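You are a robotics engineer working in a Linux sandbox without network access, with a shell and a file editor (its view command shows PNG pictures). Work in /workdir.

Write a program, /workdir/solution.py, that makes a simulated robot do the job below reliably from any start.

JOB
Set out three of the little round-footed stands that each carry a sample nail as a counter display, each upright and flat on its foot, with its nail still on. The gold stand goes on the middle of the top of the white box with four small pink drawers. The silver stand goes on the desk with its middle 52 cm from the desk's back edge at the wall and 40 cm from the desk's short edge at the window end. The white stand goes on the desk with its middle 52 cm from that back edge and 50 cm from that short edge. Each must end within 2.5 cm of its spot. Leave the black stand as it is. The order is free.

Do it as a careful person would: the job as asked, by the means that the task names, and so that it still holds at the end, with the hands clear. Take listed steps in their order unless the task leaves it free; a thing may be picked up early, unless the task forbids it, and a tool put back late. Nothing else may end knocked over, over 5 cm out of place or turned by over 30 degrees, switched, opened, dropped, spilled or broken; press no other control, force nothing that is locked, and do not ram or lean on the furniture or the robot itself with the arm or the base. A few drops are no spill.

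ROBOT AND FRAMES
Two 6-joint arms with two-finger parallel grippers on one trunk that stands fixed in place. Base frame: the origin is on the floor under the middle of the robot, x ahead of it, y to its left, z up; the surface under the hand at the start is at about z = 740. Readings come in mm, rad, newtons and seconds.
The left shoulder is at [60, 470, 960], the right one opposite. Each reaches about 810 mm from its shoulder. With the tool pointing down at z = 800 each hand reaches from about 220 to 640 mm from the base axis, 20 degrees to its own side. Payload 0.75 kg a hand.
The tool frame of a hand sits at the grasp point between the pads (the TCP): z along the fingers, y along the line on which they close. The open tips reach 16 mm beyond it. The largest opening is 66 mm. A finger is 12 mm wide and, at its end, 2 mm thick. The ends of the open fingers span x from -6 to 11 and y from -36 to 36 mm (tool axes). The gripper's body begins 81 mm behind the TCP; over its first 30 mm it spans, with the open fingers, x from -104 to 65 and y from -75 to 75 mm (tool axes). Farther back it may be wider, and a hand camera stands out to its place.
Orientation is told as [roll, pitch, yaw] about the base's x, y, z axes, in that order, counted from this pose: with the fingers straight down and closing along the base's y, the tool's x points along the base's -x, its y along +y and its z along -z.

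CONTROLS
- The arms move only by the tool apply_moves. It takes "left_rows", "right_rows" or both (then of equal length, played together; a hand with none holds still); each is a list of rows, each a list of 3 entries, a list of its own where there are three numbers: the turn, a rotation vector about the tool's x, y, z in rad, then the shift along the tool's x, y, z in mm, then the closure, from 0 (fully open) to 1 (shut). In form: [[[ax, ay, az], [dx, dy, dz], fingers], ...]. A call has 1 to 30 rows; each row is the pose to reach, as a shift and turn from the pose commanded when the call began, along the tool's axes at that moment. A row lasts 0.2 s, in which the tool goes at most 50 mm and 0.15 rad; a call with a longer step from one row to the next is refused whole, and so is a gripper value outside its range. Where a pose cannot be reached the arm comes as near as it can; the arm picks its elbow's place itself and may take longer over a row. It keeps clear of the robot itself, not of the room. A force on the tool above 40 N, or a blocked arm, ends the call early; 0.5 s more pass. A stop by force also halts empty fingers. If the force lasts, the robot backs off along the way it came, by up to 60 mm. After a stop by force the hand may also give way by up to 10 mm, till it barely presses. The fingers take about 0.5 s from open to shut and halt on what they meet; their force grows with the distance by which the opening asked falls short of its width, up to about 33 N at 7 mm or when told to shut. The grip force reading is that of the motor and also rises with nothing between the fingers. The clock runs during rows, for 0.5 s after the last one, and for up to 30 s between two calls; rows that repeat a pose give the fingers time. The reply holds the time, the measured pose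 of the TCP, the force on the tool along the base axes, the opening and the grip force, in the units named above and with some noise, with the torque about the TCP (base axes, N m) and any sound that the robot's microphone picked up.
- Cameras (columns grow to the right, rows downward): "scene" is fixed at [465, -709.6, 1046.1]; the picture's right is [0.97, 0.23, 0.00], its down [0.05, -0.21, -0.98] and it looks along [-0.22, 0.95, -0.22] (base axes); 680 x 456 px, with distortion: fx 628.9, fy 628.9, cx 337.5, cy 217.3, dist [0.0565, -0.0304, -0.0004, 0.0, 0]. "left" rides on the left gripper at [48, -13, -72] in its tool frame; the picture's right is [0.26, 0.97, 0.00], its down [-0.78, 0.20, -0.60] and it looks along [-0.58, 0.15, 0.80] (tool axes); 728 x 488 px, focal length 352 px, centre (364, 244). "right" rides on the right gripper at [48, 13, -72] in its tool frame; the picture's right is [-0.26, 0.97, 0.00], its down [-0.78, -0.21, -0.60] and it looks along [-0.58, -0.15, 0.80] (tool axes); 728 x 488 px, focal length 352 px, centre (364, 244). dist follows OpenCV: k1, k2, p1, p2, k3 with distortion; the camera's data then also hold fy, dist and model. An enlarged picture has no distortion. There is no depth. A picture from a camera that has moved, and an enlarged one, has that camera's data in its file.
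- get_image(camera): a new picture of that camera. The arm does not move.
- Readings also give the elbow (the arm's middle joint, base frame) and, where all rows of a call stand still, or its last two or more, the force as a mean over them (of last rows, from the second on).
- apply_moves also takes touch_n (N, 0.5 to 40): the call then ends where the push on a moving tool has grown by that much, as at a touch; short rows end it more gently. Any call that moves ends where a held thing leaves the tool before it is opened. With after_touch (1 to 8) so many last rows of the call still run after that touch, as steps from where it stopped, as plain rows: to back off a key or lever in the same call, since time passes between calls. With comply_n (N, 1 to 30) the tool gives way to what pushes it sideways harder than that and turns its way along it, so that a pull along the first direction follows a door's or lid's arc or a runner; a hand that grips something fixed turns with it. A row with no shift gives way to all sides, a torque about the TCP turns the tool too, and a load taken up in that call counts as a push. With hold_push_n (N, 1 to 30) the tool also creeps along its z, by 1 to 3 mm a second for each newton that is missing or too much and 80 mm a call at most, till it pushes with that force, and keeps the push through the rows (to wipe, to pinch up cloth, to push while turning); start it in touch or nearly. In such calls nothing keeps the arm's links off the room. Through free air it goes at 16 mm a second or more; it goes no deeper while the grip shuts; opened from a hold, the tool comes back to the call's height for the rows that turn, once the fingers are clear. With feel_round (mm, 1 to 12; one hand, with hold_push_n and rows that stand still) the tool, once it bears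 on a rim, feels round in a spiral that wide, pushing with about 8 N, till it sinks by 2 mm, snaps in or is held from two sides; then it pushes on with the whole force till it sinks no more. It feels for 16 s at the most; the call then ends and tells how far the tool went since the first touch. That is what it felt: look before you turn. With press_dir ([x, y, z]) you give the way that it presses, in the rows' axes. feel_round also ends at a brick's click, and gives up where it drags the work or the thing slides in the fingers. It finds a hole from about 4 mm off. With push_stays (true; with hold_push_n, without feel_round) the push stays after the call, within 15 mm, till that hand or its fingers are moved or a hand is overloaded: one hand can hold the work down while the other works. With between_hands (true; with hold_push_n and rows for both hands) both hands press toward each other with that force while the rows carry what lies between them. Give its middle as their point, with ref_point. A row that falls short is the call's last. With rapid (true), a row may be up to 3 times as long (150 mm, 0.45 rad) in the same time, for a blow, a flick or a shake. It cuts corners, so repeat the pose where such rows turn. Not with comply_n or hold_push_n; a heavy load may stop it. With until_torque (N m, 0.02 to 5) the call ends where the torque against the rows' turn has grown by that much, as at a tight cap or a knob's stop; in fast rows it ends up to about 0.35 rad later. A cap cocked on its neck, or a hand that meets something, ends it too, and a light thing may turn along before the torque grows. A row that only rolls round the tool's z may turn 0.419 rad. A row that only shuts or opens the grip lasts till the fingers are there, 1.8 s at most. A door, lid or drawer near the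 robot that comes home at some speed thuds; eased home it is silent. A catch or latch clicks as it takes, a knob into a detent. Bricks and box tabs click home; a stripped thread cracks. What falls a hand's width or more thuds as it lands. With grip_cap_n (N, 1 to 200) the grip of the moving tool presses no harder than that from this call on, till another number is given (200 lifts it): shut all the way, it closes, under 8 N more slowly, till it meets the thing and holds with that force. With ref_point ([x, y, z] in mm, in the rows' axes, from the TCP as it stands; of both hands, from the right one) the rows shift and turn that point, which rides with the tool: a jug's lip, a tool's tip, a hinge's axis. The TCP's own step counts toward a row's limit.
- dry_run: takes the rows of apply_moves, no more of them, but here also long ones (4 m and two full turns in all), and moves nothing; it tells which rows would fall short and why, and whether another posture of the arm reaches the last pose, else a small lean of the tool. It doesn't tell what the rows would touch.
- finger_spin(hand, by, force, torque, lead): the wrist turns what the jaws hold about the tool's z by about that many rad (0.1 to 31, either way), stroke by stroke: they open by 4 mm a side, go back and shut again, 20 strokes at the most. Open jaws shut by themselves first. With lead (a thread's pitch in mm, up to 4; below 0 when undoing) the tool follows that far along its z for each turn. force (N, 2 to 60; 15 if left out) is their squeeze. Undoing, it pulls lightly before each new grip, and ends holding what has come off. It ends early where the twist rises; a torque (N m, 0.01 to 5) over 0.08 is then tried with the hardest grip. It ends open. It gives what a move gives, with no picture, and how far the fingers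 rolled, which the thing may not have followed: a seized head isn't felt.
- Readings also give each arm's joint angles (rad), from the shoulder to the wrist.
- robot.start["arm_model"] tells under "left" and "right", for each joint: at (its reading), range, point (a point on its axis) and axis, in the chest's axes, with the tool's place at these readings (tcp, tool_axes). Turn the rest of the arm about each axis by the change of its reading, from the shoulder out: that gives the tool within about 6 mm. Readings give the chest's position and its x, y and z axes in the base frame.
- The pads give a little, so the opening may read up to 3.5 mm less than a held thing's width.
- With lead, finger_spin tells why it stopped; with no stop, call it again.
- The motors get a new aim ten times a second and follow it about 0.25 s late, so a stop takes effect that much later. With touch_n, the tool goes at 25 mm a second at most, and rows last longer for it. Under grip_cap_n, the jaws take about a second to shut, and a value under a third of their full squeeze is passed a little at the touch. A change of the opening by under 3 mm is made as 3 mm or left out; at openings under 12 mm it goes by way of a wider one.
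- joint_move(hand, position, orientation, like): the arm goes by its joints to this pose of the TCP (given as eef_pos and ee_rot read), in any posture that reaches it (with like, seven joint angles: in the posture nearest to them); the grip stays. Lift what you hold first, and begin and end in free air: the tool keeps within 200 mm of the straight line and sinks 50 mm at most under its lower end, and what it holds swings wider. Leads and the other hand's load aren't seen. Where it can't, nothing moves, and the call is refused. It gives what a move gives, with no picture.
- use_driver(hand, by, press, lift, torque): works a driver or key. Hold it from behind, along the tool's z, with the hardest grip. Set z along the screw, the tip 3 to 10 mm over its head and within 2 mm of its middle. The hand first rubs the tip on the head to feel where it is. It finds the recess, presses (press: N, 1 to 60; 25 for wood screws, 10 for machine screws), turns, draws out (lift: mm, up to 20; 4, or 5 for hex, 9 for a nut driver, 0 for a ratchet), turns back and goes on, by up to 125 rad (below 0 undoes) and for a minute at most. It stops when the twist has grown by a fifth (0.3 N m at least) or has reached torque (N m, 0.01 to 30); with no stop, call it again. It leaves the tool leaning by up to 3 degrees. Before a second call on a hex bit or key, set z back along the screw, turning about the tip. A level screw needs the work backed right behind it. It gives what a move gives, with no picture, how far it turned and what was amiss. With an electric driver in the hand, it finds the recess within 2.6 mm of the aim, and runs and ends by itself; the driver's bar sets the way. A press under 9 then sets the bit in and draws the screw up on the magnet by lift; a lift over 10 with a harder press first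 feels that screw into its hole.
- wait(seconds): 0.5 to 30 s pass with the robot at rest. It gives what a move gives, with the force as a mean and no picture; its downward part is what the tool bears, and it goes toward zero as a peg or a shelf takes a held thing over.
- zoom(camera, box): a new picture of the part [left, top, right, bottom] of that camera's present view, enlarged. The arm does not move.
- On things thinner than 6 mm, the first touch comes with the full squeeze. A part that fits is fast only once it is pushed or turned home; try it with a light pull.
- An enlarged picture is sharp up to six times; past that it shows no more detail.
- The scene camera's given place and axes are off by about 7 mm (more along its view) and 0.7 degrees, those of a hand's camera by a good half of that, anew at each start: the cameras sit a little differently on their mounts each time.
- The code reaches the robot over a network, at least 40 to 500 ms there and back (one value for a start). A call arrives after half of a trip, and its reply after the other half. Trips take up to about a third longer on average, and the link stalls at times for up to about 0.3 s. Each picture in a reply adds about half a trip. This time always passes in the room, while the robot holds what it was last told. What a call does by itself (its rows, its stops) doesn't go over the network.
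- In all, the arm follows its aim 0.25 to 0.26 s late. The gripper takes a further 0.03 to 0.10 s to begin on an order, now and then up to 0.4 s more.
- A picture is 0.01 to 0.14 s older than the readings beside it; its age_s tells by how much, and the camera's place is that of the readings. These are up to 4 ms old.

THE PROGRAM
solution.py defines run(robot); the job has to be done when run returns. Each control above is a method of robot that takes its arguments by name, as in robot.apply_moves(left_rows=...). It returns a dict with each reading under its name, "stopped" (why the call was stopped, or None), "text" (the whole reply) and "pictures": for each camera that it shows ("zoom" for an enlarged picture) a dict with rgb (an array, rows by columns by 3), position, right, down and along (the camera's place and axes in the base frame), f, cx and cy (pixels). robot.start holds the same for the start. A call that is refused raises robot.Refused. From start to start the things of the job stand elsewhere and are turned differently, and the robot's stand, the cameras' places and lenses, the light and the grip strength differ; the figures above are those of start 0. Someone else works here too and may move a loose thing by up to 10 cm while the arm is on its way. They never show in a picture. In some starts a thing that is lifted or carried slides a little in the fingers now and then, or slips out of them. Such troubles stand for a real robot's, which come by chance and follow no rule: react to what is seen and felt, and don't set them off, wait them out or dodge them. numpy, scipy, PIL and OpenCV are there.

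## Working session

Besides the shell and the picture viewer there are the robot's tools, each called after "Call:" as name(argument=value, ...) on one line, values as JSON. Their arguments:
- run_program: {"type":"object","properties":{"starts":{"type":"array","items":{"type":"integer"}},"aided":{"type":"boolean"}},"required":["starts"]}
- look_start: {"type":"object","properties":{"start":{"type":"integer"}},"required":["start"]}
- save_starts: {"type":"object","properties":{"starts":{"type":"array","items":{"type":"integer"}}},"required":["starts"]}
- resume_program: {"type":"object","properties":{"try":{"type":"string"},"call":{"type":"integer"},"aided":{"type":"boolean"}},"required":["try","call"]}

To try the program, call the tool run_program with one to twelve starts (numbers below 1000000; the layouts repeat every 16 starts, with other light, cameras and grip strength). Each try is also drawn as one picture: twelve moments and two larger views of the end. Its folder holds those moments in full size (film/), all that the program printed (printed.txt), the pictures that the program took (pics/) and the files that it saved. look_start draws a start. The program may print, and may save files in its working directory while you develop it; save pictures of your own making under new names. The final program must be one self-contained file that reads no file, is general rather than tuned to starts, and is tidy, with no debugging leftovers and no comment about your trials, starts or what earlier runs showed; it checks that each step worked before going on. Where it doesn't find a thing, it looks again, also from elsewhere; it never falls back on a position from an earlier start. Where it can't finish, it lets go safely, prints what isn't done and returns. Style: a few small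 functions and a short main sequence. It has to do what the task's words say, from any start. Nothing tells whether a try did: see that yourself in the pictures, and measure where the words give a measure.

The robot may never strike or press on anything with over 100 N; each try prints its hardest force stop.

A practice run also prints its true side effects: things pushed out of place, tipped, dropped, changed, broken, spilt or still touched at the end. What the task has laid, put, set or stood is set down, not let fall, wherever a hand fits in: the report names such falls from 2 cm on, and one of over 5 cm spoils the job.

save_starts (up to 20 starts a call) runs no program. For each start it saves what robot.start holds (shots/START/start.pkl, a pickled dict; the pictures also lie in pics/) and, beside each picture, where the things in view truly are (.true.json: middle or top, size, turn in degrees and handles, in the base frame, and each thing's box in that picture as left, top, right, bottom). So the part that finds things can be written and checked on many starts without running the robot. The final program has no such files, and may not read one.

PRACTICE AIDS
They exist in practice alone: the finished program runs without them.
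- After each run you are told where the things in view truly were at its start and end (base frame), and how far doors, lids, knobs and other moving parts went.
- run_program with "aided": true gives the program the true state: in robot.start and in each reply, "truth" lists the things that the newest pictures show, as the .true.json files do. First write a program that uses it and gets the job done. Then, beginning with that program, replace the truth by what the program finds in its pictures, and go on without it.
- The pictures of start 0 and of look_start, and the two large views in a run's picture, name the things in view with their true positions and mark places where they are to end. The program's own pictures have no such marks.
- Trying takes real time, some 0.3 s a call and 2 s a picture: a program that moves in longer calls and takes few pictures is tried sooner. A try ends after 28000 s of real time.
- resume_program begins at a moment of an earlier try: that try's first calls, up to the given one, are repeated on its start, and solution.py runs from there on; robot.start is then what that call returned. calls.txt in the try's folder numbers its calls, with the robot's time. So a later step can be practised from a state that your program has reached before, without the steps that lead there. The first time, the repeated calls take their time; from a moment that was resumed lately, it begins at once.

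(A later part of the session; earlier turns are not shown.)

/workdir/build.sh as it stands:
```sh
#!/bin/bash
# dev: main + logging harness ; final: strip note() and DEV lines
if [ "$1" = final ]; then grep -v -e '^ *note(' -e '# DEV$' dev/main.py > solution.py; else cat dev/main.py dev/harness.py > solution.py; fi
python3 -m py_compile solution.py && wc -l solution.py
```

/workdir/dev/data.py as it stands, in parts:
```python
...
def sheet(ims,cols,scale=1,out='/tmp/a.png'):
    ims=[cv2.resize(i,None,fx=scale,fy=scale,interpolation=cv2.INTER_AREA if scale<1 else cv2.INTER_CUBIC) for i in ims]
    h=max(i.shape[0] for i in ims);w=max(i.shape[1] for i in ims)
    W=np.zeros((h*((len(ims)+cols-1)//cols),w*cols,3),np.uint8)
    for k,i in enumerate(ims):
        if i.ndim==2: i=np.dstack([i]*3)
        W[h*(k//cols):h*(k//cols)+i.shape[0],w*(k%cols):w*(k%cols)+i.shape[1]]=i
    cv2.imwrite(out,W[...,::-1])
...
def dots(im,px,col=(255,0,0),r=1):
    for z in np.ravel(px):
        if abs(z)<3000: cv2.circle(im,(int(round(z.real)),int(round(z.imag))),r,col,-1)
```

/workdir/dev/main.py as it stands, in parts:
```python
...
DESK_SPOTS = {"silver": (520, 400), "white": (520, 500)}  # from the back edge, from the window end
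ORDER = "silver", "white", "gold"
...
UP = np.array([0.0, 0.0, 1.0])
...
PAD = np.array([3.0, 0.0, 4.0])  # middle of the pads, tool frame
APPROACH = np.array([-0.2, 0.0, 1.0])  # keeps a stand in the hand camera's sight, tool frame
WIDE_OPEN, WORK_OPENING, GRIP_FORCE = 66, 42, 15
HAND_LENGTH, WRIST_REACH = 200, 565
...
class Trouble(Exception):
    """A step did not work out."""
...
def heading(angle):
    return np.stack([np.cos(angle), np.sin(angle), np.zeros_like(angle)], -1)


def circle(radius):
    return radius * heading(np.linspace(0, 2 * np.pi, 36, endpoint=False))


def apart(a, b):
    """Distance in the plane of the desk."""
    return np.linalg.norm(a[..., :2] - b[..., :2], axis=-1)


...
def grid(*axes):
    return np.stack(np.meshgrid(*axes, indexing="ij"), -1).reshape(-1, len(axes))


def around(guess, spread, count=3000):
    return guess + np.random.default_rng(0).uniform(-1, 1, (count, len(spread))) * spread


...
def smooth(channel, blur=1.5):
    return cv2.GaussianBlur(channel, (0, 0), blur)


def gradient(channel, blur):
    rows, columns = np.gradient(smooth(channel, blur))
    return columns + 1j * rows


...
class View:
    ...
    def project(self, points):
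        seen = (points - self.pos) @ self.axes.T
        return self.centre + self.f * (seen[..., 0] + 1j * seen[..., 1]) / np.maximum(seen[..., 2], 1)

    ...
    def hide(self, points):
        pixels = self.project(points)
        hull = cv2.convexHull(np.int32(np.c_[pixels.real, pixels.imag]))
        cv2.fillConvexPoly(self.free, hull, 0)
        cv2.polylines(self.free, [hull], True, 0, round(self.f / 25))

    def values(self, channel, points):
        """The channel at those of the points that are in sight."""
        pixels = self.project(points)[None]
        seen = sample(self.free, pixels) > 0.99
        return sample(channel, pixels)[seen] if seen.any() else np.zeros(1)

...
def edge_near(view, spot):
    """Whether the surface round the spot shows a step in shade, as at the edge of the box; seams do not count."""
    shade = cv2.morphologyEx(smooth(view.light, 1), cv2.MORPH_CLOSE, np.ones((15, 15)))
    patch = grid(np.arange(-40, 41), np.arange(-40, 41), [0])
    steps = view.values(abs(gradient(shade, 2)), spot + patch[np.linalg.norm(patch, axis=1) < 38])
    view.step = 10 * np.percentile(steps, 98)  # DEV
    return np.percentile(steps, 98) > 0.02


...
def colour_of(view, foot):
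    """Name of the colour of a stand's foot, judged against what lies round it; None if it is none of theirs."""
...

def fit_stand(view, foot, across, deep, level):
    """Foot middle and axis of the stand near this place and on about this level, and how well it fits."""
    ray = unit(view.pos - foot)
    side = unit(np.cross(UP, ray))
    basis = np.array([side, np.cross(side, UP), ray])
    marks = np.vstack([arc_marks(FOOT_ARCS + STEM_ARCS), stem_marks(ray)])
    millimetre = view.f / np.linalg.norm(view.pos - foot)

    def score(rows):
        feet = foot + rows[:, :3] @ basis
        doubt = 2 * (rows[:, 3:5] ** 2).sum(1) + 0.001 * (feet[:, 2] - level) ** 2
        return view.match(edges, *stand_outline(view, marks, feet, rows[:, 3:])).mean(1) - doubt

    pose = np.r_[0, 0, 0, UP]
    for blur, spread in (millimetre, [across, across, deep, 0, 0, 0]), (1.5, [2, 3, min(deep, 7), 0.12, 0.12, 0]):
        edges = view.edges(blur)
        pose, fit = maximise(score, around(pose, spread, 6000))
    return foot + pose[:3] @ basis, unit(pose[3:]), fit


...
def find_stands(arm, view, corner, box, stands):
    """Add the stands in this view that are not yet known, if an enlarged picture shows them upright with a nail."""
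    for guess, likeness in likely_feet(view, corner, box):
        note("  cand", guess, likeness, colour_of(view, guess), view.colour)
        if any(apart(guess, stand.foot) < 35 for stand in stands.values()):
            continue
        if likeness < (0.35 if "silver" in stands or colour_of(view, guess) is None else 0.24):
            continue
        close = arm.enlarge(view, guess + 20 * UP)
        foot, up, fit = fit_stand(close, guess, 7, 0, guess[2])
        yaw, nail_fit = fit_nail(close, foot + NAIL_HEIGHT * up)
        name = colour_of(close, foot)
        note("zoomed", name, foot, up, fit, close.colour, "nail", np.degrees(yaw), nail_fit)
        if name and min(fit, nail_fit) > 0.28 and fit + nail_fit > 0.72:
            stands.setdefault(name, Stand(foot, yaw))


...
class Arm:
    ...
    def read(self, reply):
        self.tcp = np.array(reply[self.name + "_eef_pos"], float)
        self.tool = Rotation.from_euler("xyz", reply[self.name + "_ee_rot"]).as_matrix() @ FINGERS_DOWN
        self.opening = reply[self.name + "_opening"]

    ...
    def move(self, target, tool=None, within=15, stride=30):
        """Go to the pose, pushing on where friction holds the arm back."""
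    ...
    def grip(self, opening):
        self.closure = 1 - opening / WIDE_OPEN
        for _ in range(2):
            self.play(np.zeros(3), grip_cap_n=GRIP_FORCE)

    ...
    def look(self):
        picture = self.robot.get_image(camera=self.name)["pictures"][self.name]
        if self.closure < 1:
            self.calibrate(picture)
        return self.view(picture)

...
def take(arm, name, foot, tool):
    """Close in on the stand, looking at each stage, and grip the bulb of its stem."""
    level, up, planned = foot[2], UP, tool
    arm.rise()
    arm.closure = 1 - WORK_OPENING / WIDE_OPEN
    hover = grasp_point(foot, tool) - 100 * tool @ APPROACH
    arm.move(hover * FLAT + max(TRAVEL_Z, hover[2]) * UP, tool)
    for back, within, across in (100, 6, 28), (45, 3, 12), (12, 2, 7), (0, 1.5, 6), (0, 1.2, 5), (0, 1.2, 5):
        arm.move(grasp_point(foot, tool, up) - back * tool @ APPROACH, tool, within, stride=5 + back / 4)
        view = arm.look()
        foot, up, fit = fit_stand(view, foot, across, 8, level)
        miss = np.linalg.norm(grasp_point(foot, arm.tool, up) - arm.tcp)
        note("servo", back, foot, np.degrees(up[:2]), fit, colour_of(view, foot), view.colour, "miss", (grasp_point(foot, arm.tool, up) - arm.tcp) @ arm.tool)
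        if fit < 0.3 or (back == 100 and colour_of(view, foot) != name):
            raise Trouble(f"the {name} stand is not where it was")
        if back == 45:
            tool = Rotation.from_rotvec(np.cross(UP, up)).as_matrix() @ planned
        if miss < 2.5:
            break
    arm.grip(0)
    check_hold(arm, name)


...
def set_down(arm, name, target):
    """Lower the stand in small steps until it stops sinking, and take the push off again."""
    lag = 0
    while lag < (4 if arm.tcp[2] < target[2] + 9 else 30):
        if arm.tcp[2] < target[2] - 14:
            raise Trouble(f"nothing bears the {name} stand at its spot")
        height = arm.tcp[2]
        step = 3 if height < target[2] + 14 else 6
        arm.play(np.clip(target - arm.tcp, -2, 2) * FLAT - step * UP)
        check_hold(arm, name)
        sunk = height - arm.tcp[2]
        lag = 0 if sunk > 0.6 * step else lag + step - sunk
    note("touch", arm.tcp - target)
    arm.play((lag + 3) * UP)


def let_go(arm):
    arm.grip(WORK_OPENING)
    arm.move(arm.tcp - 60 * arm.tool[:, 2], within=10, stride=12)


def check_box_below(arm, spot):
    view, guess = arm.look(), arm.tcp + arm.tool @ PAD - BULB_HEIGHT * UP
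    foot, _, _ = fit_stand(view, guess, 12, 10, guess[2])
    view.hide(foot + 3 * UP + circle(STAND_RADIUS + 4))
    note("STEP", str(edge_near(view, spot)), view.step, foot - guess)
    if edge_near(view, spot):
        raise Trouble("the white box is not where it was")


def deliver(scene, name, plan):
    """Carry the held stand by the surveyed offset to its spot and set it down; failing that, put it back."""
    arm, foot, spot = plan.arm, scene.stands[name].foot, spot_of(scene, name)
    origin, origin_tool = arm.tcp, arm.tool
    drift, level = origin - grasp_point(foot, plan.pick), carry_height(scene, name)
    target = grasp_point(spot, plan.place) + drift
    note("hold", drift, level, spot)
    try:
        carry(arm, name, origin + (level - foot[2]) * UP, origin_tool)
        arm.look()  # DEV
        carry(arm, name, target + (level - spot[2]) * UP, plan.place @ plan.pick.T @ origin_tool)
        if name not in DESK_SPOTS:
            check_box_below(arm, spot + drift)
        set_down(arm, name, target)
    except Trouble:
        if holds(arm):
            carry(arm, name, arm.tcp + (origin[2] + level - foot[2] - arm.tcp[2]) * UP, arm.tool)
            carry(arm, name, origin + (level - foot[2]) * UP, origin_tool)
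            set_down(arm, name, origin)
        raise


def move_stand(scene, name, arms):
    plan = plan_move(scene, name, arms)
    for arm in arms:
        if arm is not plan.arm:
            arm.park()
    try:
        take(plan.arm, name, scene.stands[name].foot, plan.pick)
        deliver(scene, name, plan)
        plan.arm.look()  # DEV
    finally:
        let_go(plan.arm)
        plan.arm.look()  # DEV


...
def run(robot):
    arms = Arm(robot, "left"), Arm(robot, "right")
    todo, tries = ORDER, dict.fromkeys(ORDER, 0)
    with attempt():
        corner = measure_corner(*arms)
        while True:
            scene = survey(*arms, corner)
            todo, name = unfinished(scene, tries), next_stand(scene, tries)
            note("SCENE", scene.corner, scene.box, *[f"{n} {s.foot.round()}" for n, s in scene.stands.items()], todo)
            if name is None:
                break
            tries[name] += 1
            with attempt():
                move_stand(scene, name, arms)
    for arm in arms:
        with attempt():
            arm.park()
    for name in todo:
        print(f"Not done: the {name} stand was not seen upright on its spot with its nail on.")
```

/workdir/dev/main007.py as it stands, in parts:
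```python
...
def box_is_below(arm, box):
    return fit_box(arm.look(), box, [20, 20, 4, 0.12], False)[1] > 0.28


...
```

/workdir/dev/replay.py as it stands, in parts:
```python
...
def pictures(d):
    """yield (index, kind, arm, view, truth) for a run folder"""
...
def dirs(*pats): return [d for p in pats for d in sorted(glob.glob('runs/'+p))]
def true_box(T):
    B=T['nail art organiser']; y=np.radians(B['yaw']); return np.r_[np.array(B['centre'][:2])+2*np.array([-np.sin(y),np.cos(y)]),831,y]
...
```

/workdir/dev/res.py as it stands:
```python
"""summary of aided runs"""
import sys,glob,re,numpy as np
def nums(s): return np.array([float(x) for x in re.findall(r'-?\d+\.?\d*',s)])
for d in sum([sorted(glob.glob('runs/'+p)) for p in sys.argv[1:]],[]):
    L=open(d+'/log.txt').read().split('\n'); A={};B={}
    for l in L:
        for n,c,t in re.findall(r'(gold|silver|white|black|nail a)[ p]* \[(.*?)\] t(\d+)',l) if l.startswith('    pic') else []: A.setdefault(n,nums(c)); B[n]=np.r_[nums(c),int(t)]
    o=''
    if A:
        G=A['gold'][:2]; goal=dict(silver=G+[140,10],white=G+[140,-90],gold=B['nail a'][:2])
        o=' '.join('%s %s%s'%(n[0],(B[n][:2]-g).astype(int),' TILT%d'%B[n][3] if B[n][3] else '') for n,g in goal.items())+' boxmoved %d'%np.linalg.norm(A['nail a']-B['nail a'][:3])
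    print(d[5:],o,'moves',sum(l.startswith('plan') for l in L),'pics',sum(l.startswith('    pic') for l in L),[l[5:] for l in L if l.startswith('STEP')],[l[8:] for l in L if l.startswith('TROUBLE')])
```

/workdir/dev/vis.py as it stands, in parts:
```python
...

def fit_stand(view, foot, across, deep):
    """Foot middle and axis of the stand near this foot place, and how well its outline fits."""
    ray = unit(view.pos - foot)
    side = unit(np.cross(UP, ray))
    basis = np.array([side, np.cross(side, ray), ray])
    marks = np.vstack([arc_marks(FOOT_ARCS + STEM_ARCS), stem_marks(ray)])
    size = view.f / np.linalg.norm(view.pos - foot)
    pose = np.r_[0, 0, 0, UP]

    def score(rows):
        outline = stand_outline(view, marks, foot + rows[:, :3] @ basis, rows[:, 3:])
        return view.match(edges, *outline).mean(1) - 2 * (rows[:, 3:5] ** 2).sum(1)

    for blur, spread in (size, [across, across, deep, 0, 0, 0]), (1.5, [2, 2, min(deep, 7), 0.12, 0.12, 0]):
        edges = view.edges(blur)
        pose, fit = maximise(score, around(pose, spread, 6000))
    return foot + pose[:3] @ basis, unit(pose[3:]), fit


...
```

```bash
cd /workdir && cat > dev/moved.py <<'E'
import sys,glob,pickle,numpy as np
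for d in sum([sorted(glob.glob('runs/'+p)) for p in sys.argv[1:]],[]):
    st,L=pickle.load(open(d+'/log.pkl','rb')); A={}; mv={}
    for n,k,r in [(0,0,st)]+L:
        for t in r.get('truth') or []:
            if 'centre' in t and t['name'] not in('cotton pad',) and 'practice nail' not in t['name'] and t['name'].split()[0] not in('gold','silver','white'):
                c=np.array(t['centre']); e=np.linalg.norm(A.setdefault(t['name'],c)-c)
                if e>2: mv[t['name']]=round(e)
    print(d[5:],len(A),mv,end='; ')
E
python3 dev/moved.py '006*' '007*' '008*'
python3 - <<'E'
s=open('dev/main.py').read()
def rep(a,b):
    global s
    assert s.count(a)==1,(s.count(a),a); s=s.replace(a,b)
rep('''    arm.grip(WORK_OPENING)
    arm.move(arm.tcp - 60 * arm.tool[:, 2], within=10, stride=12)
''','''    """Open and go straight up: a soft arm that draws back dips at first, onto the stand's foot."""
    arm.grip(WORK_OPENING)
    arm.move(arm.tcp + 60 * UP, within=25, stride=8)
''')
rep('''    while lag < (4 if arm.tcp[2] < target[2] + 9 else 30):''','''    while lag < np.clip(4 + 1.5 * (arm.tcp[2] - target[2]), 4, 30):''')
rep('''        if fit < 0.3 or (back == 100 and colour_of(view, foot) != name):''','''        if fit < 0.22 or (back > 40 and colour_of(view, foot) != name):''')
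rep('''    level, up, planned = foot[2], UP, tool
''','''    up, planned = UP, tool
''')
rep('''fit_stand(view, foot, across, 8, level)''','''fit_stand(view, foot, across, 8 + back / 12)''')
rep('(100, 6, 28)','(100, 6, 36)')
rep('''def fit_stand(view, foot, across, deep, level):
    """Foot middle and axis of the stand near this place and on about this level, and how well it fits."""''','''def fit_stand(view, foot, across, deep):
    """Foot middle and axis of the stand near this place, and how well it fits."""''')
rep('0.001 * (feet[:, 2] - level) ** 2','0.0004 * (feet[:, 2] - foot[2]) ** 2')
rep('fit_stand(close, guess, 7, 0, guess[2])','fit_stand(close, guess, 7, 0)')
rep('fit_stand(view, guess, 12, 10, guess[2])','fit_stand(view, guess, 12, 10)')
rep('around(pose, spread, 6000)','around(pose, spread, 5000 + 20 * int(spread[0]) ** 2)')
open('dev/main.py','w').write(s)
E
cat > dev/t5.py <<'E'
from replay import *
import re
def nums(s): return np.array([float(x) for x in re.findall(r'-?\d+\.?\d*',s)])
ims=[]
for d in dirs('008_start107','008_start110'):
    L=open(d+'/log.txt').read().split('\n'); k=[j for j,l in enumerate(L) if l.startswith('STEP')][0]; idx=int(L[k-1].split()[1])
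    for i,n,a,v,T in pictures(d):
        if i==idx: ims.append(np.uint8(v.rgb)[:300]); break
sheet(ims,2)
for d in dirs('008_start103','008_start106','008_start110','008_start111','008_start97'):
    L=open(d+'/log.txt').read().split('\n'); W={}
    for j,l in enumerate(L):
        if l.startswith('SCENE'): S={n:nums(c) for n,c in re.findall(r'(silver) \[(.*?)\]',l)}
        if l.startswith('    pic'): p=int(l.split()[1])
        if l.startswith('servo') and 'silver' in l: W[p]=nums(l),S['silver']
    for i,n,a,v,T in pictures(d):
        if i in W:
            x,g=W[i]; back=x[0]
            if back==100: foot=g; print('\n',d[5:],end=' ')
            foot,up,fit=M.fit_stand(v,foot,{100:36,45:12,12:7,0:6}[back],8+back/12); print((foot-g).round(),'%.2f'%fit,end=' ')
E
python3 dev/t5.py
```

```text
006_start0 18 {}; 006_start14 18 {}; 006_start2 23 {}; 007_start100 22 {}; 007_start101 23 {}; 007_start102 22 {}; 007_start103 20 {}; 007_start104 23 {}; 007_start105 23 {}; 007_start106 13 {}; 007_start107 23 {}; 007_start108 23 {}; 007_start109 20 {}; 007_start97 20 {}; 007_start99 21 {}; 008_start103 21 {}; 008_start106 22 {}; 008_start107 23 {}; 008_start108 22 {}; 008_start110 18 {}; 008_start111 22 {}; 008_start112 18 {}; 008_start114 22 {}; 008_start130 22 {}; 008_start131 24 {}; 008_start133 23 {}; 008_start97 20 {}; 
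 008_start103 [13.  2.  5.] 0.32 [9. 3. 5.] 0.44 [9. 4. 4.] 0.37 [7. 5. 6.] 0.41 [8. 4. 5.] 0.40 
 008_start103 [-13.  -4.  -3.] 0.38 [-5.  4. -7.] 0.44 [-6.  4. -5.] 0.41 [-6.  4. -4.] 0.48 
 008_start106 [-27.   0.  -2.] 0.31 [-24.  -0.  -5.] 0.33 
 008_start106 [-26.  -1.  -3.] 0.32 [-24.  -1.  -5.] 0.35 [-16.  -0.  -4.] 0.42 [-15.   0.  -4.] 0.40 
 008_start106 [-15.   1.   4.] 0.31 [-9.  3.  1.] 0.39 [-7.  1.  3.] 0.41 [-7.  1.  4.] 0.44 
 008_start110 [-5. 17.  7.] 0.37 
 008_start110 [-5. 17.  7.] 0.33 
 008_start110 [ 2. 19. -0.] 0.42 [-2. 17.  0.] 0.45 [-4. 17.  2.] 0.45 [-5. 17.  2.] 0.49 
 008_start111 [14.  2. -7.] 0.33 [14.  4. -6.] 0.44 [13.  4. -4.] 0.38 [12.  5. -3.] 0.43 
 008_start97 [ 2. 24. -1.] 0.32 [-0. 20.  1.] 0.41 [-2. 20.  1.] 0.41 [-2. 19.  1.] 0.45 
```

View /tmp/a.png

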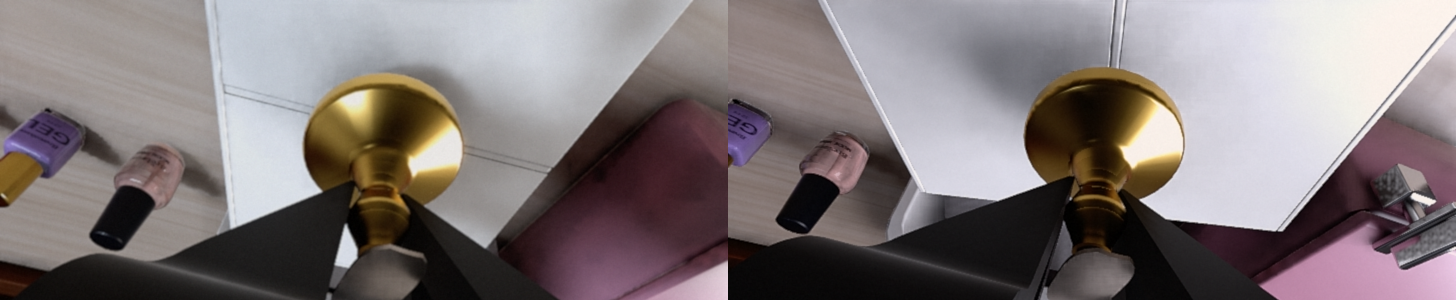

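```bash
cd /workdir && python3 - <<'E'
s=open('dev/main.py').read()
def rep(a,b):
    global s
    assert s.count(a)==1,(s.count(a),a); s=s.replace(a,b)
rep('GRIP_FORCE = 66, 42, 15','GRIP_FORCE = 66, 48, 15  # open fingers must not be able to pinch a foot')
rep('98) > 0.02','98) > 0.024')
rep('''def check_box_below(arm, spot):
''','''def box_is_below(arm, spot):
    """Whether the held stand hangs over a plain surface, well away from any edge."""
''')
rep('''    if edge_near(view, spot):
        raise Trouble("the white box is not where it was")
''','''    return not edge_near(view, spot)
''')
rep('''def deliver(scene, name, plan):
    """Carry the held stand by the surveyed offset to its spot and set it down; failing that, put it back."""''','''def deliver(scene, name, plan, doubted):
    """Carry the held stand by the surveyed offset to its spot and set it down; failing that, put it back.

    A spot on the box that was doubted once and then found again by a survey counts as certain.
    """''')
rep('''        if name not in DESK_SPOTS:
            check_box_below(arm, spot + drift)
''','''        certain = name in DESK_SPOTS or any(apart(spot, other) < 12 for other in doubted)
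        if not certain and not box_is_below(arm, spot + drift):
            doubted.append(spot)
            raise Trouble("the white box is not where it was")
''')
rep('def move_stand(scene, name, arms):','def move_stand(scene, name, arms, doubted):')
rep('        deliver(scene, name, plan)','        deliver(scene, name, plan, doubted)')
rep('                move_stand(scene, name, arms)','                move_stand(scene, name, arms, doubted)')
rep('todo, tries = ORDER, dict.fromkeys(ORDER, 0)','todo, tries, doubted = ORDER, dict.fromkeys(ORDER, 0), []')
open('dev/main.py','w').write(s)
E
cat > dev/faults.py <<'E'

# ---- injected faults ----
_count = {}; _ms = move_stand; _ch = check_hold; _drop = [None]
def move_stand(scene, name, arms, doubted):
    k = _count[name] = _count.get(name, 0) + 1; _drop[0] = None
    if name == 'silver' and k == 1:
        s = scene.stands[name]; scene = scene._replace(stands={**scene.stands, name: s._replace(foot=s.foot + [30, -40, 0])})
    if name == 'white' and k == 1: _drop[0] = 3
    if name == 'gold' and k == 1:
        d = heading(scene.box[3] + np.pi / 2); d = d * np.sign(d @ (scene.stands[name].foot - scene.box[:3]))
        scene = scene._replace(box=scene.box + np.r_[52 * d, 0])
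    if name == 'gold' and k == 2: _drop[0] = 4
    _ms(scene, name, arms, doubted)
def check_hold(arm, name):
    if _drop[0] is not None:
        _drop[0] -= 1
        if _drop[0] == 0: arm.grip(30); arm.grip(0); arm.look()
    _ch(arm, name)
E
./build.sh; cat dev/faults.py >> solution.py
```

```text
849 solution.py
```

Call:
run_program(starts=[106,134,136,141], aided=true)

```text
start 106: the program ran to its end; ended at 499 s after 369 calls; force stops 0; side effects: none; picture: runs/009_start106/film.png
truly, at the start (base frame, mm): gold practice stand middle [390.0, 40.0, 761.0], turned -90.0 degrees; nail art organiser middle [502.0, 181.0, 785.0], turned -86.0 degrees; silver practice stand middle [390.0, -60.0, 761.0], turned -90.0 degrees; manicure desk top [655.0, -500.0, 740.0], turned -90.0 degrees; white practice stand middle [410.0, -170.0, 761.0], turned -90.0 degrees; natural practice nail middle [390.0, -60.0, 782.0], turned -90.0 degrees; rough-edged practice nail middle [410.0, -170.0, 782.0], turned -90.0 degrees; natural practice nail middle [390.0, 40.0, 782.0], turned -90.0 degrees; used practice nail middle [410.0, -280.0, 782.0], turned -90.0 degrees; black practice stand middle [410.0, -280.0, 761.0], turned -90.0 degrees; pad dish middle [552.0, -200.0, 748.0], turned -90.0 degrees; cotton pad middle [552.0, -200.0, 745.0], its own corners [[518.0, -181.0, 745.0], [527.0, -230.0, 745.0], [586.0, -219.0, 745.0], [577.0, -170.0, 745.0]], 100% lying open; tape drawer middle [502.0, 140.0, 800.0], slid to 0.0 (shut 0.0, open 75.0); dispenser lid middle [664.0, -170.0, 838.0], turned to 0.0 degrees (shut 0.0, open 125.0); tips drawer middle [496.0, 222.0, 800.0], slid to 0.0 (shut 0.0, open 75.0); dispenser pump head middle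 [665.0, -170.0, 786.0], turned -90.0 degrees
truly, at the end (base frame, mm): gold practice stand middle [501.0, 180.0, 852.0], turned -75.0 degrees; nail art organiser middle [502.0, 181.0, 785.0], turned -86.0 degrees; silver practice stand middle [515.0, 46.0, 761.0], turned -55.0 degrees; manicure desk top [655.0, -500.0, 740.0], turned -90.0 degrees; white practice stand middle [526.0, -48.0, 761.0], turned -76.0 degrees; case catch middle [499.0, 333.0, 842.0], turned to 0.0 degrees (shut 0.0, open 90.0); used practice nail middle [410.0, -280.0, 782.0], turned -90.0 degrees; black practice stand middle [410.0, -280.0, 761.0], turned -90.0 degrees; natural practice nail middle [501.0, 180.0, 873.0], turned -75.0 degrees; tips drawer middle [496.0, 222.0, 800.0], slid to 0.0 (shut 0.0, open 75.0); case lid middle [588.0, 375.0, 832.0], turned to -0.0 degrees (shut 0.0, open 100.0); tools drawer middle [496.0, 222.0, 757.0], slid to 0.0 (shut 0.0, open 75.0); tape drawer middle [502.0, 140.0, 800.0], slid to 0.0 (shut 0.0, open 75.0); travel case middle [583.0, 375.0, 788.0], turned -90.0 degrees; cotton pad middle [550.0, -320.0, 741.0], its own corners [[513.0, -307.0, 741.0], [530.0, -354.0, 741.0], [587.0, -333.0, 741.0], [570.0, -286.0, 741.0]], 100% lying open
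truly, parts that move: tape drawer slides from 0 (shut) to 75 (open) mm: 0 at the start, 0 to 0 on the way, 0 at the end; dispenser lid turns from 0 (shut) to 125 (open) degrees: 0 at the start, 0 to 0 on the way, 0 at the end; tips drawer slides from 0 (shut) to 75 (open) mm: 0 at the start, 0 to 0 on the way, 0 at the end; spare drawer slides from 0 (shut) to 75 (open) mm: 0 at the start, 0 to 0 on the way, 0 at the end; tools drawer slides from 0 (shut) to 75 (open) mm: 0 at the start, 0 to 0 on the way, 0 at the end; case catch turns from 0 (shut) to 90 (open) degrees: 0 at the start, 0 to 0 on the way, 0 at the end; case lid turns from 0 (shut) to 100 (open) degrees: -0 at the start, -0 to -0 on the way, -0 at the end; sixty second key slides from 0 (shut) to 2 (open) mm: -0 at the start, -0 to -0 on the way, -0 at the end
Trouble: the silver stand is not where it was.
Trouble: the white box is not where it was.
Trouble: the gold stand is not in the fingers.

start 134: the program ran to its end; ended at 294 s after 244 calls; force stops 0; side effects: none; picture: runs/009_start134/film.png
truly, at the start (base frame, mm): gold practice stand middle [390.0, -10.0, 761.0], turned -90.0 degrees; nail art organiser middle [529.0, 140.0, 785.0], turned 82.0 degrees; silver practice stand middle [390.0, -110.0, 761.0], turned -90.0 degrees; white practice stand middle [410.0, -220.0, 761.0], turned -90.0 degrees; used practice nail middle [410.0, -330.0, 782.0], turned -90.0 degrees; rough-edged practice nail middle [410.0, -220.0, 782.0], turned -90.0 degrees; black practice stand middle [410.0, -330.0, 761.0], turned -90.0 degrees; dispenser lid middle [664.0, -220.0, 838.0], turned to 0.0 degrees (shut 0.0, open 125.0); pad dish middle [552.0, -250.0, 748.0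], turned -90.0 degrees; cotton pad middle [552.0, -250.0, 745.0], its own corners [[518.0, -231.0, 745.0], [527.0, -280.0, 745.0], [586.0, -270.0, 745.0], [577.0, -220.0, 745.0]], 100% lying open; cotton pad middle [550.0, -370.0, 741.0], its own corners [[513.0, -357.0, 741.0], [530.0, -404.0, 741.0], [587.0, -383.0, 741.0], [570.0, -336.0, 741.0]], 100% lying open; natural practice nail middle [390.0, -10.0, 782.0], turned -90.0 degrees; dispenser pump head middle [665.0, -220.0, 786.0], turned -90.0 degrees; case catch middle [499.0, 283.0, 842.0], turned to 0.0 degrees (shut 0.0, open 90.0); natural practice nail middle [390.0, -110.0, 782.0], turned -90.0 degrees; remover dispenser middle [665.0, -220.0, 782.0], turned -90.0 degrees
truly, at the end (base frame, mm): gold practice stand middle [520.0, 145.0, 852.0], turned -97.0 degrees; nail art organiser middle [529.0, 140.0, 785.0], turned 82.0 degrees; silver practice stand middle [523.0, 2.0, 761.0], turned -65.0 degrees; manicure desk top [655.0, -550.0, 740.0], turned -90.0 degrees; white practice stand middle [515.0, -107.0, 761.0], turned -82.0 degrees; used practice nail middle [410.0, -330.0, 782.0], turned -90.0 degrees; case catch middle [499.0, 283.0, 842.0], turned to 0.0 degrees (shut 0.0, open 90.0); black practice stand middle [410.0, -330.0, 761.0], turned -90.0 degrees; case lid middle [588.0, 325.0, 832.0], turned to -0.0 degrees (shut 0.0, open 100.0); natural practice nail middle [520.0, 145.0, 873.0], turned -97.0 degrees; cotton pad middle [550.0, -370.0, 741.0], its own corners [[513.0, -357.0, 741.0], [530.0, -404.0, 741.0], [587.0, -383.0, 741.0], [570.0, -336.0, 741.0]], 100% lying open; travel case middle [584.0, 325.0, 788.0], turned -90.0 degrees
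truly, parts that move: dispenser lid turns from 0 (shut) to 125 (open) degrees: 0 at the start, 0 to 0 on the way, 0 at the end; case catch turns from 0 (shut) to 90 (open) degrees: 0 at the start, 0 to 0 on the way, 0 at the end; case lid turns from 0 (shut) to 100 (open) degrees: -0 at the start, -0 to -0 on the way, -0 at the end; sixty second key slides from 0 (shut) to 2 (open) mm: -0 at the start, -0 to -0 on the way, -0 at the end; thirty second key slides from 0 (shut) to 2 (open) mm: -0 at the start, -0 to -0 on the way, -0 at the end
Trouble: the silver stand is not where it was.

start 136: the program ran to its end; ended at 367 s after 327 calls; force stops 0; side effects: none; picture: runs/009_start136/film.png
truly, at the start (base frame, mm): gold practice stand middle [290.0, 90.0, 761.0], turned -90.0 degrees; nail art organiser middle [421.0, 261.0, 785.0], turned 1.0 degrees; silver practice stand middle [290.0, -10.0, 761.0], turned -90.0 degrees; white practice stand middle [310.0, -120.0, 761.0], turned -90.0 degrees; tips drawer middle [380.0, 257.0, 800.0], slid to 0.0 (shut 0.0, open 75.0); tape drawer middle [462.0, 258.0, 800.0], slid to 0.0 (shut 0.0, open 75.0); case catch middle [399.0, 383.0, 842.0], turned to 0.0 degrees (shut 0.0, open 90.0); sixty second key middle [570.0, 207.0, 848.0], slid to -0.0 (shut 0.0, open 2.0); thirty second key middle [570.0, 293.0, 848.0], slid to -0.0 (shut 0.0, open 2.0); tools drawer middle [380.0, 257.0, 757.0], slid to 0.0 (shut 0.0, open 75.0); spare drawer middle [462.0, 258.0, 757.0], slid to 0.0 (shut 0.0, open 75.0); case lid middle [488.0, 425.0, 832.0], turned to -0.0 degrees (shut 0.0, open 100.0); natural practice nail middle [290.0, -10.0, 782.0], turned -90.0 degrees; rough-edged practice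 nail middle [310.0, -120.0, 782.0], turned -90.0 degrees; gel lamp middle [610.0, 250.0, 793.0], turned -90.0 degrees; natural practice nail middle [290.0, 90.0, 782.0], turned -90.0 degrees
truly, at the end (base frame, mm): gold practice stand middle [419.0, 261.0, 852.0], turned -96.0 degrees; nail art organiser middle [420.0, 262.0, 785.0], turned 0.0 degrees; silver practice stand middle [433.0, 97.0, 761.0], turned -103.0 degrees; manicure desk top [555.0, -450.0, 740.0], turned -90.0 degrees; white practice stand middle [422.0, -1.0, 761.0], turned -84.0 degrees; case catch middle [399.0, 383.0, 842.0], turned to 0.0 degrees (shut 0.0, open 90.0); natural practice nail middle [419.0, 261.0, 873.0], turned -96.0 degrees; tips drawer middle [379.0, 259.0, 800.0], slid to 0.0 (shut 0.0, open 75.0); case lid middle [488.0, 425.0, 832.0], turned to -0.0 degrees (shut 0.0, open 100.0); used practice nail middle [310.0, -230.0, 782.0], turned -90.0 degrees; tools drawer middle [379.0, 259.0, 757.0], slid to 0.0 (shut 0.0, open 75.0); tape drawer middle [461.0, 259.0, 800.0], slid to 0.0 (shut 0.0, open 75.0); black practice stand middle [310.0, -230.0, 761.0], turned -90.0 degrees; travel case middle [483.0, 425.0, 788.0], turned -90.0 degrees; spare drawer middle [461.0, 259.0, 757.0], slid to 0.0 (shut 0.0, open 75.0); thirty second key middle [570.0, 293.0, 848.0], slid to -0.0 (shut 0.0, open 2.0)
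truly, parts that move: tips drawer slides from 0 (shut) to 75 (open) mm: 0 at the start, 0 to 0 on the way, 0 at the end; tape drawer slides from 0 (shut) to 75 (open) mm: 0 at the start, 0 to 0 on the way, 0 at the end; case catch turns from 0 (shut) to 90 (open) degrees: 0 at the start, 0 to 0 on the way, 0 at the end; sixty second key slides from 0 (shut) to 2 (open) mm: -0 at the start, -0 to -0 on the way, -0 at the end; thirty second key slides from 0 (shut) to 2 (open) mm: -0 at the start, -0 to -0 on the way, -0 at the end; tools drawer slides from 0 (shut) to 75 (open) mm: 0 at the start, 0 to 0 on the way, 0 at the end; spare drawer slides from 0 (shut) to 75 (open) mm: 0 at the start, 0 to 0 on the way, 0 at the end; case lid turns from 0 (shut) to 100 (open) degrees: -0 at the start, -0 to -0 on the way, -0 at the end

start 141: the program ran to its end; ended at 547 s after 461 calls; force stops 0; side effects: none; picture: runs/009_start141/film.png
truly, at the start (base frame, mm): gold practice stand middle [290.0, 40.0, 761.0], turned -90.0 degrees; nail art organiser middle [423.0, 202.0, 785.0], turned 108.0 degrees; silver practice stand middle [290.0, -60.0, 761.0], turned -90.0 degrees; manicure desk top [555.0, -500.0, 740.0], turned -90.0 degrees; white practice stand middle [310.0, -170.0, 761.0], turned -90.0 degrees; natural practice nail middle [290.0, -60.0, 782.0], turned -90.0 degrees; rough-edged practice nail middle [310.0, -170.0, 782.0], turned -90.0 degrees; natural practice nail middle [290.0, 40.0, 782.0], turned -90.0 degrees; used practice nail middle [310.0, -280.0, 782.0], turned -90.0 degrees; dispenser lid middle [564.0, -170.0, 838.0], turned to 0.0 degrees (shut 0.0, open 125.0); tips drawer middle [439.0, 164.0,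 800.0], slid to 0.0 (shut 0.0, open 75.0); dispenser pump head middle [565.0, -170.0, 786.0], turned -90.0 degrees; pad dish middle [452.0, -200.0, 748.0], turned -90.0 degrees; cotton pad middle [452.0, -200.0, 745.0], its own corners [[418.0, -181.0, 745.0], [427.0, -230.0, 745.0], [486.0, -219.0, 745.0], [477.0, -170.0, 745.0]], 100% lying open; tape drawer middle [413.0, 242.0, 800.0], slid to 0.0 (shut 0.0, open 75.0); pink gel polish brush cap middle [560.0, -80.0, 778.0], turned -107.0 degrees
truly, at the end (base frame, mm): gold practice stand middle [422.0, 212.0, 852.0], turned -92.0 degrees; nail art organiser middle [423.0, 211.0, 785.0], turned 106.0 degrees; silver practice stand middle [427.0, 46.0, 761.0], turned -53.0 degrees; manicure desk top [555.0, -500.0, 740.0], turned -90.0 degrees; white practice stand middle [427.0, -55.0, 761.0], turned -82.0 degrees; case catch middle [399.0, 333.0, 842.0], turned to 0.0 degrees (shut 0.0, open 90.0); used practice nail middle [310.0, -280.0, 782.0], turned -90.0 degrees; natural practice nail middle [422.0, 212.0, 873.0], turned -92.0 degrees; case lid middle [488.0, 375.0, 832.0], turned to -0.0 degrees (shut 0.0, open 100.0); tape drawer middle [415.0, 252.0, 800.0], slid to 0.0 (shut 0.0, open 75.0); black practice stand middle [310.0, -280.0, 761.0], turned -90.0 degrees; travel case middle [483.0, 375.0, 788.0], turned -90.0 degrees; spare drawer middle [415.0, 252.0, 757.0], slid to 0.0 (shut 0.0, open 75.0); cotton pad middle [450.0, -320.0, 741.0], its own corners [[413.0, -307.0, 741.0], [430.0, -354.0, 741.0], [487.0, -333.0, 741.0], [470.0, -286.0, 741.0]], 100% lying open; tips drawer middle [438.0, 172.0, 800.0], slid to 0.0 (shut 0.0, open 75.0); thirty second key middle [570.0, 243.0, 848.0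], slid to -0.0 (shut 0.0, open 2.0)
truly, parts that move: dispenser lid turns from 0 (shut) to 125 (open) degrees: 0 at the start, 0 to 0 on the way, 0 at the end; tips drawer slides from 0 (shut) to 75 (open) mm: 0 at the start, 0 to 0 on the way, 0 at the end; tape drawer slides from 0 (shut) to 75 (open) mm: 0 at the start, 0 to 0 on the way, 0 at the end; case catch turns from 0 (shut) to 90 (open) degrees: 0 at the start, 0 to 0 on the way, 0 at the end; tools drawer slides from 0 (shut) to 75 (open) mm: 0 at the start, 0 to 0 on the way, 0 at the end; spare drawer slides from 0 (shut) to 75 (open) mm: 0 at the start, 0 to 0 on the way, 0 at the end; case lid turns from 0 (shut) to 100 (open) degrees: -0 at the start, -0 to -0 on the way, -0 at the end; thirty second key slides from 0 (shut) to 2 (open) mm: -0 at the start, -0 to -0 on the way, -0 at the end
Trouble: the white stand is not in the fingers.
Trouble: the white box is not where it was.
Trouble: the gold stand is not in the fingers.
```

```bash
cd /workdir && python3 dev/res.py '009*'; python3 dev/grips.py '009*'; for s in 134 136 141; do grep -e ^plan -e SCENE runs/009_start$s/log.txt | cut -c1-175 | sed 's/ 740\.0*//g; s/black \[[^]]*\]//'; echo; done
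```

```text
009_start106 s [-15  -4] w [-4  2] g [-1 -1] boxmoved 0 moves 7 pics 106 ['True 0.40 [-1.06  0.53  0.88]', 'False 0.18 [ 1.05  1.95 -1.14]'] ['the silver stand is not where it was', 'the white box is not where it was', 'the gold stand is not in the fingers']
009_start134 s [-7  2] w [-15  -7] g [-9  5] boxmoved 0 moves 5 pics 86 ['False 0.19 [-1.14  1.00 -0.07]', 'False 0.10 [-0.79  1.48 -0.55]'] ['the silver stand is not where it was']
009_start136 s [ 3 -3] w [-8 -1] g [-1 -1] boxmoved 1 moves 6 pics 112 ['False 0.06 [-4.3 -0.4  0.0]', 'False 0.07 [-1.60 -0.19  0.08]', 'False 0.07 [-2.18 -0.55 -1.05]'] []
009_start141 s [-3 -4] w [-3 -5] g [-1  1] boxmoved 9 moves 7 pics 139 ['True 0.40 [-1.12  0.55  0.41]', 'False 0.08 [0.05 1.01 0.38]'] ['the white stand is not in the fingers', 'the white box is not where it was', 'the gold stand is not in the fingers']
gold   20 106 open 12.5>48.3 F12 touch 99.0 z - tilt 5 rel 0 fits 57 64 64 62
gold   20 106 open 14.1>13.4 F12 touch  1.9 z 112..116 tilt 1 rel 1 fits 56 62 63 65
gold   20 134 open 12.3>12.3 F13 touch  1.0 z 114..116 tilt 0 rel 1 fits 57 67 66 69
gold   20 134 open 12.5>12.4 F12 touch 15.1 z - tilt 1 rel 0 fits 55 63 64 66
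gold   20 136 open 12.2>12.1 F15 touch -0.1 z - tilt 0 rel 0 fits 60 66 72 72
gold   20 136 open 12.8>11.2 F13 touch -1.1 z 112..115 tilt 0 rel 0 fits 59 68 72 69
gold   20 136 open 12.9>10.9 F13 touch 14.9 z - tilt 0 rel 2 fits 55 63 69 70
gold   20 141 open 12.7>12.7 F15 touch -0.2 z 113..117 tilt 1 rel 1 fits 59 66 67 69
gold   20 141 open 13.2>12.7 F15 touch -0.9 z 112..125 tilt 2 rel 0 fits 57 66 68 67
gold   20 141 open 13.2>47.5 F15 touch 99.0 z - tilt 1 rel 0 fits 60 66 68 68
gold   40 106 open 11.5>11.2 F14 touch -0.9 z 113..126 tilt 1 rel 0 fits 54 59 59 55
silver 12 141 open 12.7>12.5 F15 touch -0.8 z - tilt 0 rel 0 fits 45 49 52 50
silver 20 136 open 13.1>12.6 F13 touch -0.2 z 22..22 tilt 0 rel 0 fits 32 43 51 52
silver 28 141 open 12.5>11.3 F14 touch -0.5 z 20..40 tilt 0 rel 3 fits 40 47 46 52
silver 32 134 open 12.0>11.9 F13 touch -1.3 z 22..38 tilt 1 rel 0 fits 37 49 47 48
silver 40 106 open 12.2>10.9 F12 touch  0.5 z 22..40 tilt 1 rel 1 fits 33 33 36 39
silver 40 136 open 11.6>11.6 F12 touch  0.0 z - tilt 1 rel 0 fits 37 36 38 40
white  20 134 open 13.3>12.3 F14 touch 17.8 z 22..37 tilt 1 rel 0 fits 57 56 55 61
white  20 136 open 12.8>9.9 F14 touch  6.2 z 21..39 tilt 0 rel 1 fits 53 53 56 54
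white  20 141 open 12.5>48.0 F16 touch 99.0 z -1..34 tilt 0 rel 0 fits 59 56 59 56
white  20 141 open 13.2>13.0 F15 touch  0.0 z - tilt 1 rel 0 fits 59 55 59 59
white  24 106 open 12.2>12.2 F11 touch -0.1 z - tilt 0 rel 0 fits 51 52 59 56
white  24 106 open 12.5>9.9 F13 touch  7.2 z 23..38 tilt 2 rel 0 fits 54 39 45
SCENE [1039.0  394.7 ] [528.2 136.7 831.0   1.4] gold [391. -14.] silver [ 391. -115. ]  white [ 410. -225. ] ['silver', 'white',
plan silver 43.3 right [  0.0 -32.0  -9.9] [  0.0 -32.0  30.0]
SCENE [1040.2  394.7 ] [529.0 136.2 831.0   1.4] gold [391. -14.] white [ 412. -225. ]  silver [ 392. -114. ] ['silver', 'white',
plan white 1.23 right [  0.0 -20.0   7.7] [ -0.0 -20.0  10.0]
SCENE [1038.6  394.4 ] [527.9 136.3 831.0   1.4] gold [390. -14.] white [ 515. -111. ] silver [ 391. -115. ]  ['silver', 'gold']
plan gold 8.4 left [  0.0 -20.0   2.9] [  0.0 -20.0   0.0]
SCENE [1039.9  394.8 ] [529.1 137.0 831.0   1.4] white [ 516. -111. ] gold [479. 142. 831.] silver [ 392. -115. ]  ['silver', 'gold']
plan silver 8.5 right [ -0.0 -32.0   5.4] [  0.0 -32.0  30.0]
SCENE [1040.0  394.8 ] [529.0 136.7 831.0   1.4] white [ 517. -111. ] gold [479. 142. 831.] silver [523.  -1.]  ['gold']
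plan gold 16.6 left [  0.0 -20.0  -5.2] [  0.0 -20.0 -10.0]
SCENE [1039.9  394.7 ] [529.8 136.7 831.0   1.4] gold [521. 141. 831.] white [ 516. -112. ] silver [523.  -1.]  []

SCENE [949.5 502.2] [420.7 264.1 831.0   0.0]  white [ 313. -119. ] gold [291.  92.] silver [291.  -7.] ['silver', 'white', 'gold
plan silver 22.7 left [  0.0 -20.0   3.3] [  0.0 -20.0   0.0]
SCENE [948.8 502.5] [420.1 265.2 831.0   3.1] silver [407. 139.]  white [ 313. -119. ] gold [291.  93.] ['silver', 'white', 'gold
plan white 1.31 right [  0.0 -20.0   6.9] [ -0.0 -20.0  10.0]
SCENE [950.2 502.1] [420.2 264.7 831.0   0.0] white [426.   2.] silver [408. 138.]  gold [292.  92.] ['silver', 'gold']
plan gold 8.1 left [  0.0 -20.0  -1.9] [  0.0 -20.0   0.0]
SCENE [948.9 501.8] [418.0 264.8 831.0   3.2] white [424.   3.] gold [418. 213. 831.] silver [407. 139.]  ['silver', 'gold']
plan silver 57.6 left [  0.0 -40.0   9.0] [  0.0 -40.0   0.0]
SCENE [949.1 502.3] [419.6 265.2 831.0  -0.0] white [426.   3.] gold [418. 214. 831.] silver [436. 100.]  ['gold']
plan gold 15.4 left [  0.0 -20.0   0.8] [  0.0 -20.0   0.0]
SCENE [949.1 502.0] [419.4 265.0 831.0   0.0] white [426.   3.] gold [406. 268. 831.] silver [436. 100.]  ['gold']
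plan gold 16.5 left [  0.0 -20.0  -5.9] [  0.0 -20.0 -10.0]
SCENE [950.2 502.1] [419.8 265.0 831.0   3.1] white [426.   2.] gold [421. 264. 831.] silver [436. 100.]  []

SCENE [936.7 452.6] [419.1 213.5 831.0   1.9]  gold [290.  46.] white [ 311. -163. ] silver [290. -53.] ['silver', 'white', 'gold
plan silver 40.5 right [ -0.0 -28.0 -11.1] [  0.0 -28.0  30.0]
SCENE [942.7 451.1] [423.1 219.9 831.0   1.9] silver [393.  88.] white [ 313. -166. ]  gold [292.  44.] ['silver', 'white', 'gold
plan white 1.38 right [  0.0 -20.0   6.2] [ -0.0 -20.0  10.0]
SCENE [941.4 451.5] [421.6 220.9 831.0   1.9] white [411. -53.] silver [392.  89.] gold [292.  45.]  ['silver', 'white', 'gold']
plan gold 7.8 left [ -0.0 -20.0   0.7] [  0.0 -20.0   0.0]
SCENE [942.4 451.2] [422.2 219.9 831.0   1.9] white [411. -53.] silver [392.  89.] gold [293.  41.]  ['silver', 'white', 'gold']
plan silver 12.8 left [  0.0 -12.0  42.2] [ -0.0 -12.0  40.0]
SCENE [942.0 450.8] [422.0 219.9 831.0   1.9] white [411. -54.] silver [429.  50.] gold [293.  41.]  ['white', 'gold']
plan white 1.85 right [  0.0 -20.0  12.8] [ -0.0 -20.0  10.0]
SCENE [942.4 451.2] [422.6 219.5 831.0   1.9] white [430. -50.] silver [429.  50.]  gold [293.  41.] ['gold']
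plan gold 7.7 left [  0.0 -20.0   0.4] [  0.0 -20.0   0.0]
SCENE [938.5 452.4] [419.3 221.5 831.0   1.9] white [427. -48.] silver [427.  52.] gold [321.  97.]  ['gold']
plan gold 7.8 left [  0.0 -20.0   0.8] [  0.0 -20.0   0.0]
SCENE [937.1 452.7] [419.0 222.7 831.0   1.9] white [427. -47.] silver [427.  53.] gold [420. 225. 831.]  []
```

```bash
cd /workdir && cat > dev/t13.py <<'E'
from replay import *
import re
from main import *
def nums(s): return np.array([float(x) for x in re.findall(r'-?\d+\.?\d*',s)])
if not os.path.exists('/tmp/held2.pkl'):
  H=[]
  for d in dirs('008*','009*'):
    L=open(d+'/log.txt').read().split('\n'); W={}
    for k in [j for j,l in enumerate(L) if l.startswith('STEP')]:
        x=nums([l for l in L[:k] if l.startswith('hold')][-1]); W[int(L[k-1].split()[1])]=x[:3]+x[4:],nums(L[k])[1:]
    for i,n,a,v,T in pictures(d):
        if i in W: v.hide(a.tcp+a.tool@PAD-25.5*UP+W[i][1]+circle(26)); H.append((d,v,W[i][0],apart(np.array(T['gold practice stand']['centre']),true_box(T))))
  pickle.dump(H,open('/tmp/held2.pkl','wb'))
ims=[]
for d,v,spot,off in pickle.load(open('/tmp/held2.pkl','rb')):
    patch=grid(np.arange(-40,41),np.arange(-40,41),[0]); P=spot+patch[np.linalg.norm(patch,axis=1)<38]
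    shade=cv2.morphologyEx(smooth(v.light,1),cv2.MORPH_CLOSE,np.ones((15,15)))
    w=v.values(smooth(v.warmth,3),P)
    print(d[5:],'%2d'%off,'%.3f'%np.percentile(v.values(abs(gradient(shade,2)),P),98),'%.3f'%np.percentile(v.values(abs(gradient(shade,1.5)-gradient(shade,4)),P),98),'warm range %.3f'%np.ptp(np.percentile(w,[7,93])),'wgrad %.4f'%np.percentile(v.values(abs(gradient(v.warmth,3)),P),97))
    if off>30:
        im=np.uint8(v.rgb*(0.6+0.4*v.free[...,None])).copy(); dots(im,v.project(spot+circle(38)),r=2); ims.append(im[:260])
sheet(ims,2)
E
python3 dev/t13.py
```

```text
008_start103  1 0.007 0.003 warm range 0.007 wgrad 0.0009
008_start106  5 0.010 0.004 warm range 0.127 wgrad 0.0027
008_start107  5 0.018 0.003 warm range 0.072 wgrad 0.0034
008_start108  1 0.009 0.003 warm range 0.073 wgrad 0.0014
008_start110  0 0.014 0.006 warm range 0.022 wgrad 0.0010
008_start111  6 0.011 0.004 warm range 0.074 wgrad 0.0022
008_start112  1 0.009 0.004 warm range 0.186 wgrad 0.0035
008_start114  2 0.009 0.003 warm range 0.191 wgrad 0.0036
008_start130  8 0.007 0.002 warm range 0.070 wgrad 0.0013
008_start131  4 0.009 0.003 warm range 0.013 wgrad 0.0007
008_start133  7 0.008 0.003 warm range 0.155 wgrad 0.0035
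008_start97  2 0.011 0.003 warm range 0.032 wgrad 0.0008
009_start106 56 0.040 0.020 warm range 0.317 wgrad 0.0183
009_start106  4 0.015 0.004 warm range 0.054 wgrad 0.0025
009_start134 51 0.021 0.011 warm range 0.174 wgrad 0.0099
009_start134  3 0.010 0.003 warm range 0.105 wgrad 0.0032
009_start136 54 0.006 0.003 warm range 0.190 wgrad 0.0039
009_start136  3 0.007 0.002 warm range 0.012 wgrad 0.0005
009_start136  4 0.007 0.002 warm range 0.010 wgrad 0.0005
009_start141 48 0.041 0.025 warm range 0.171 wgrad 0.0128
009_start141  2 0.008 0.003 warm range 0.028 wgrad 0.0010
```

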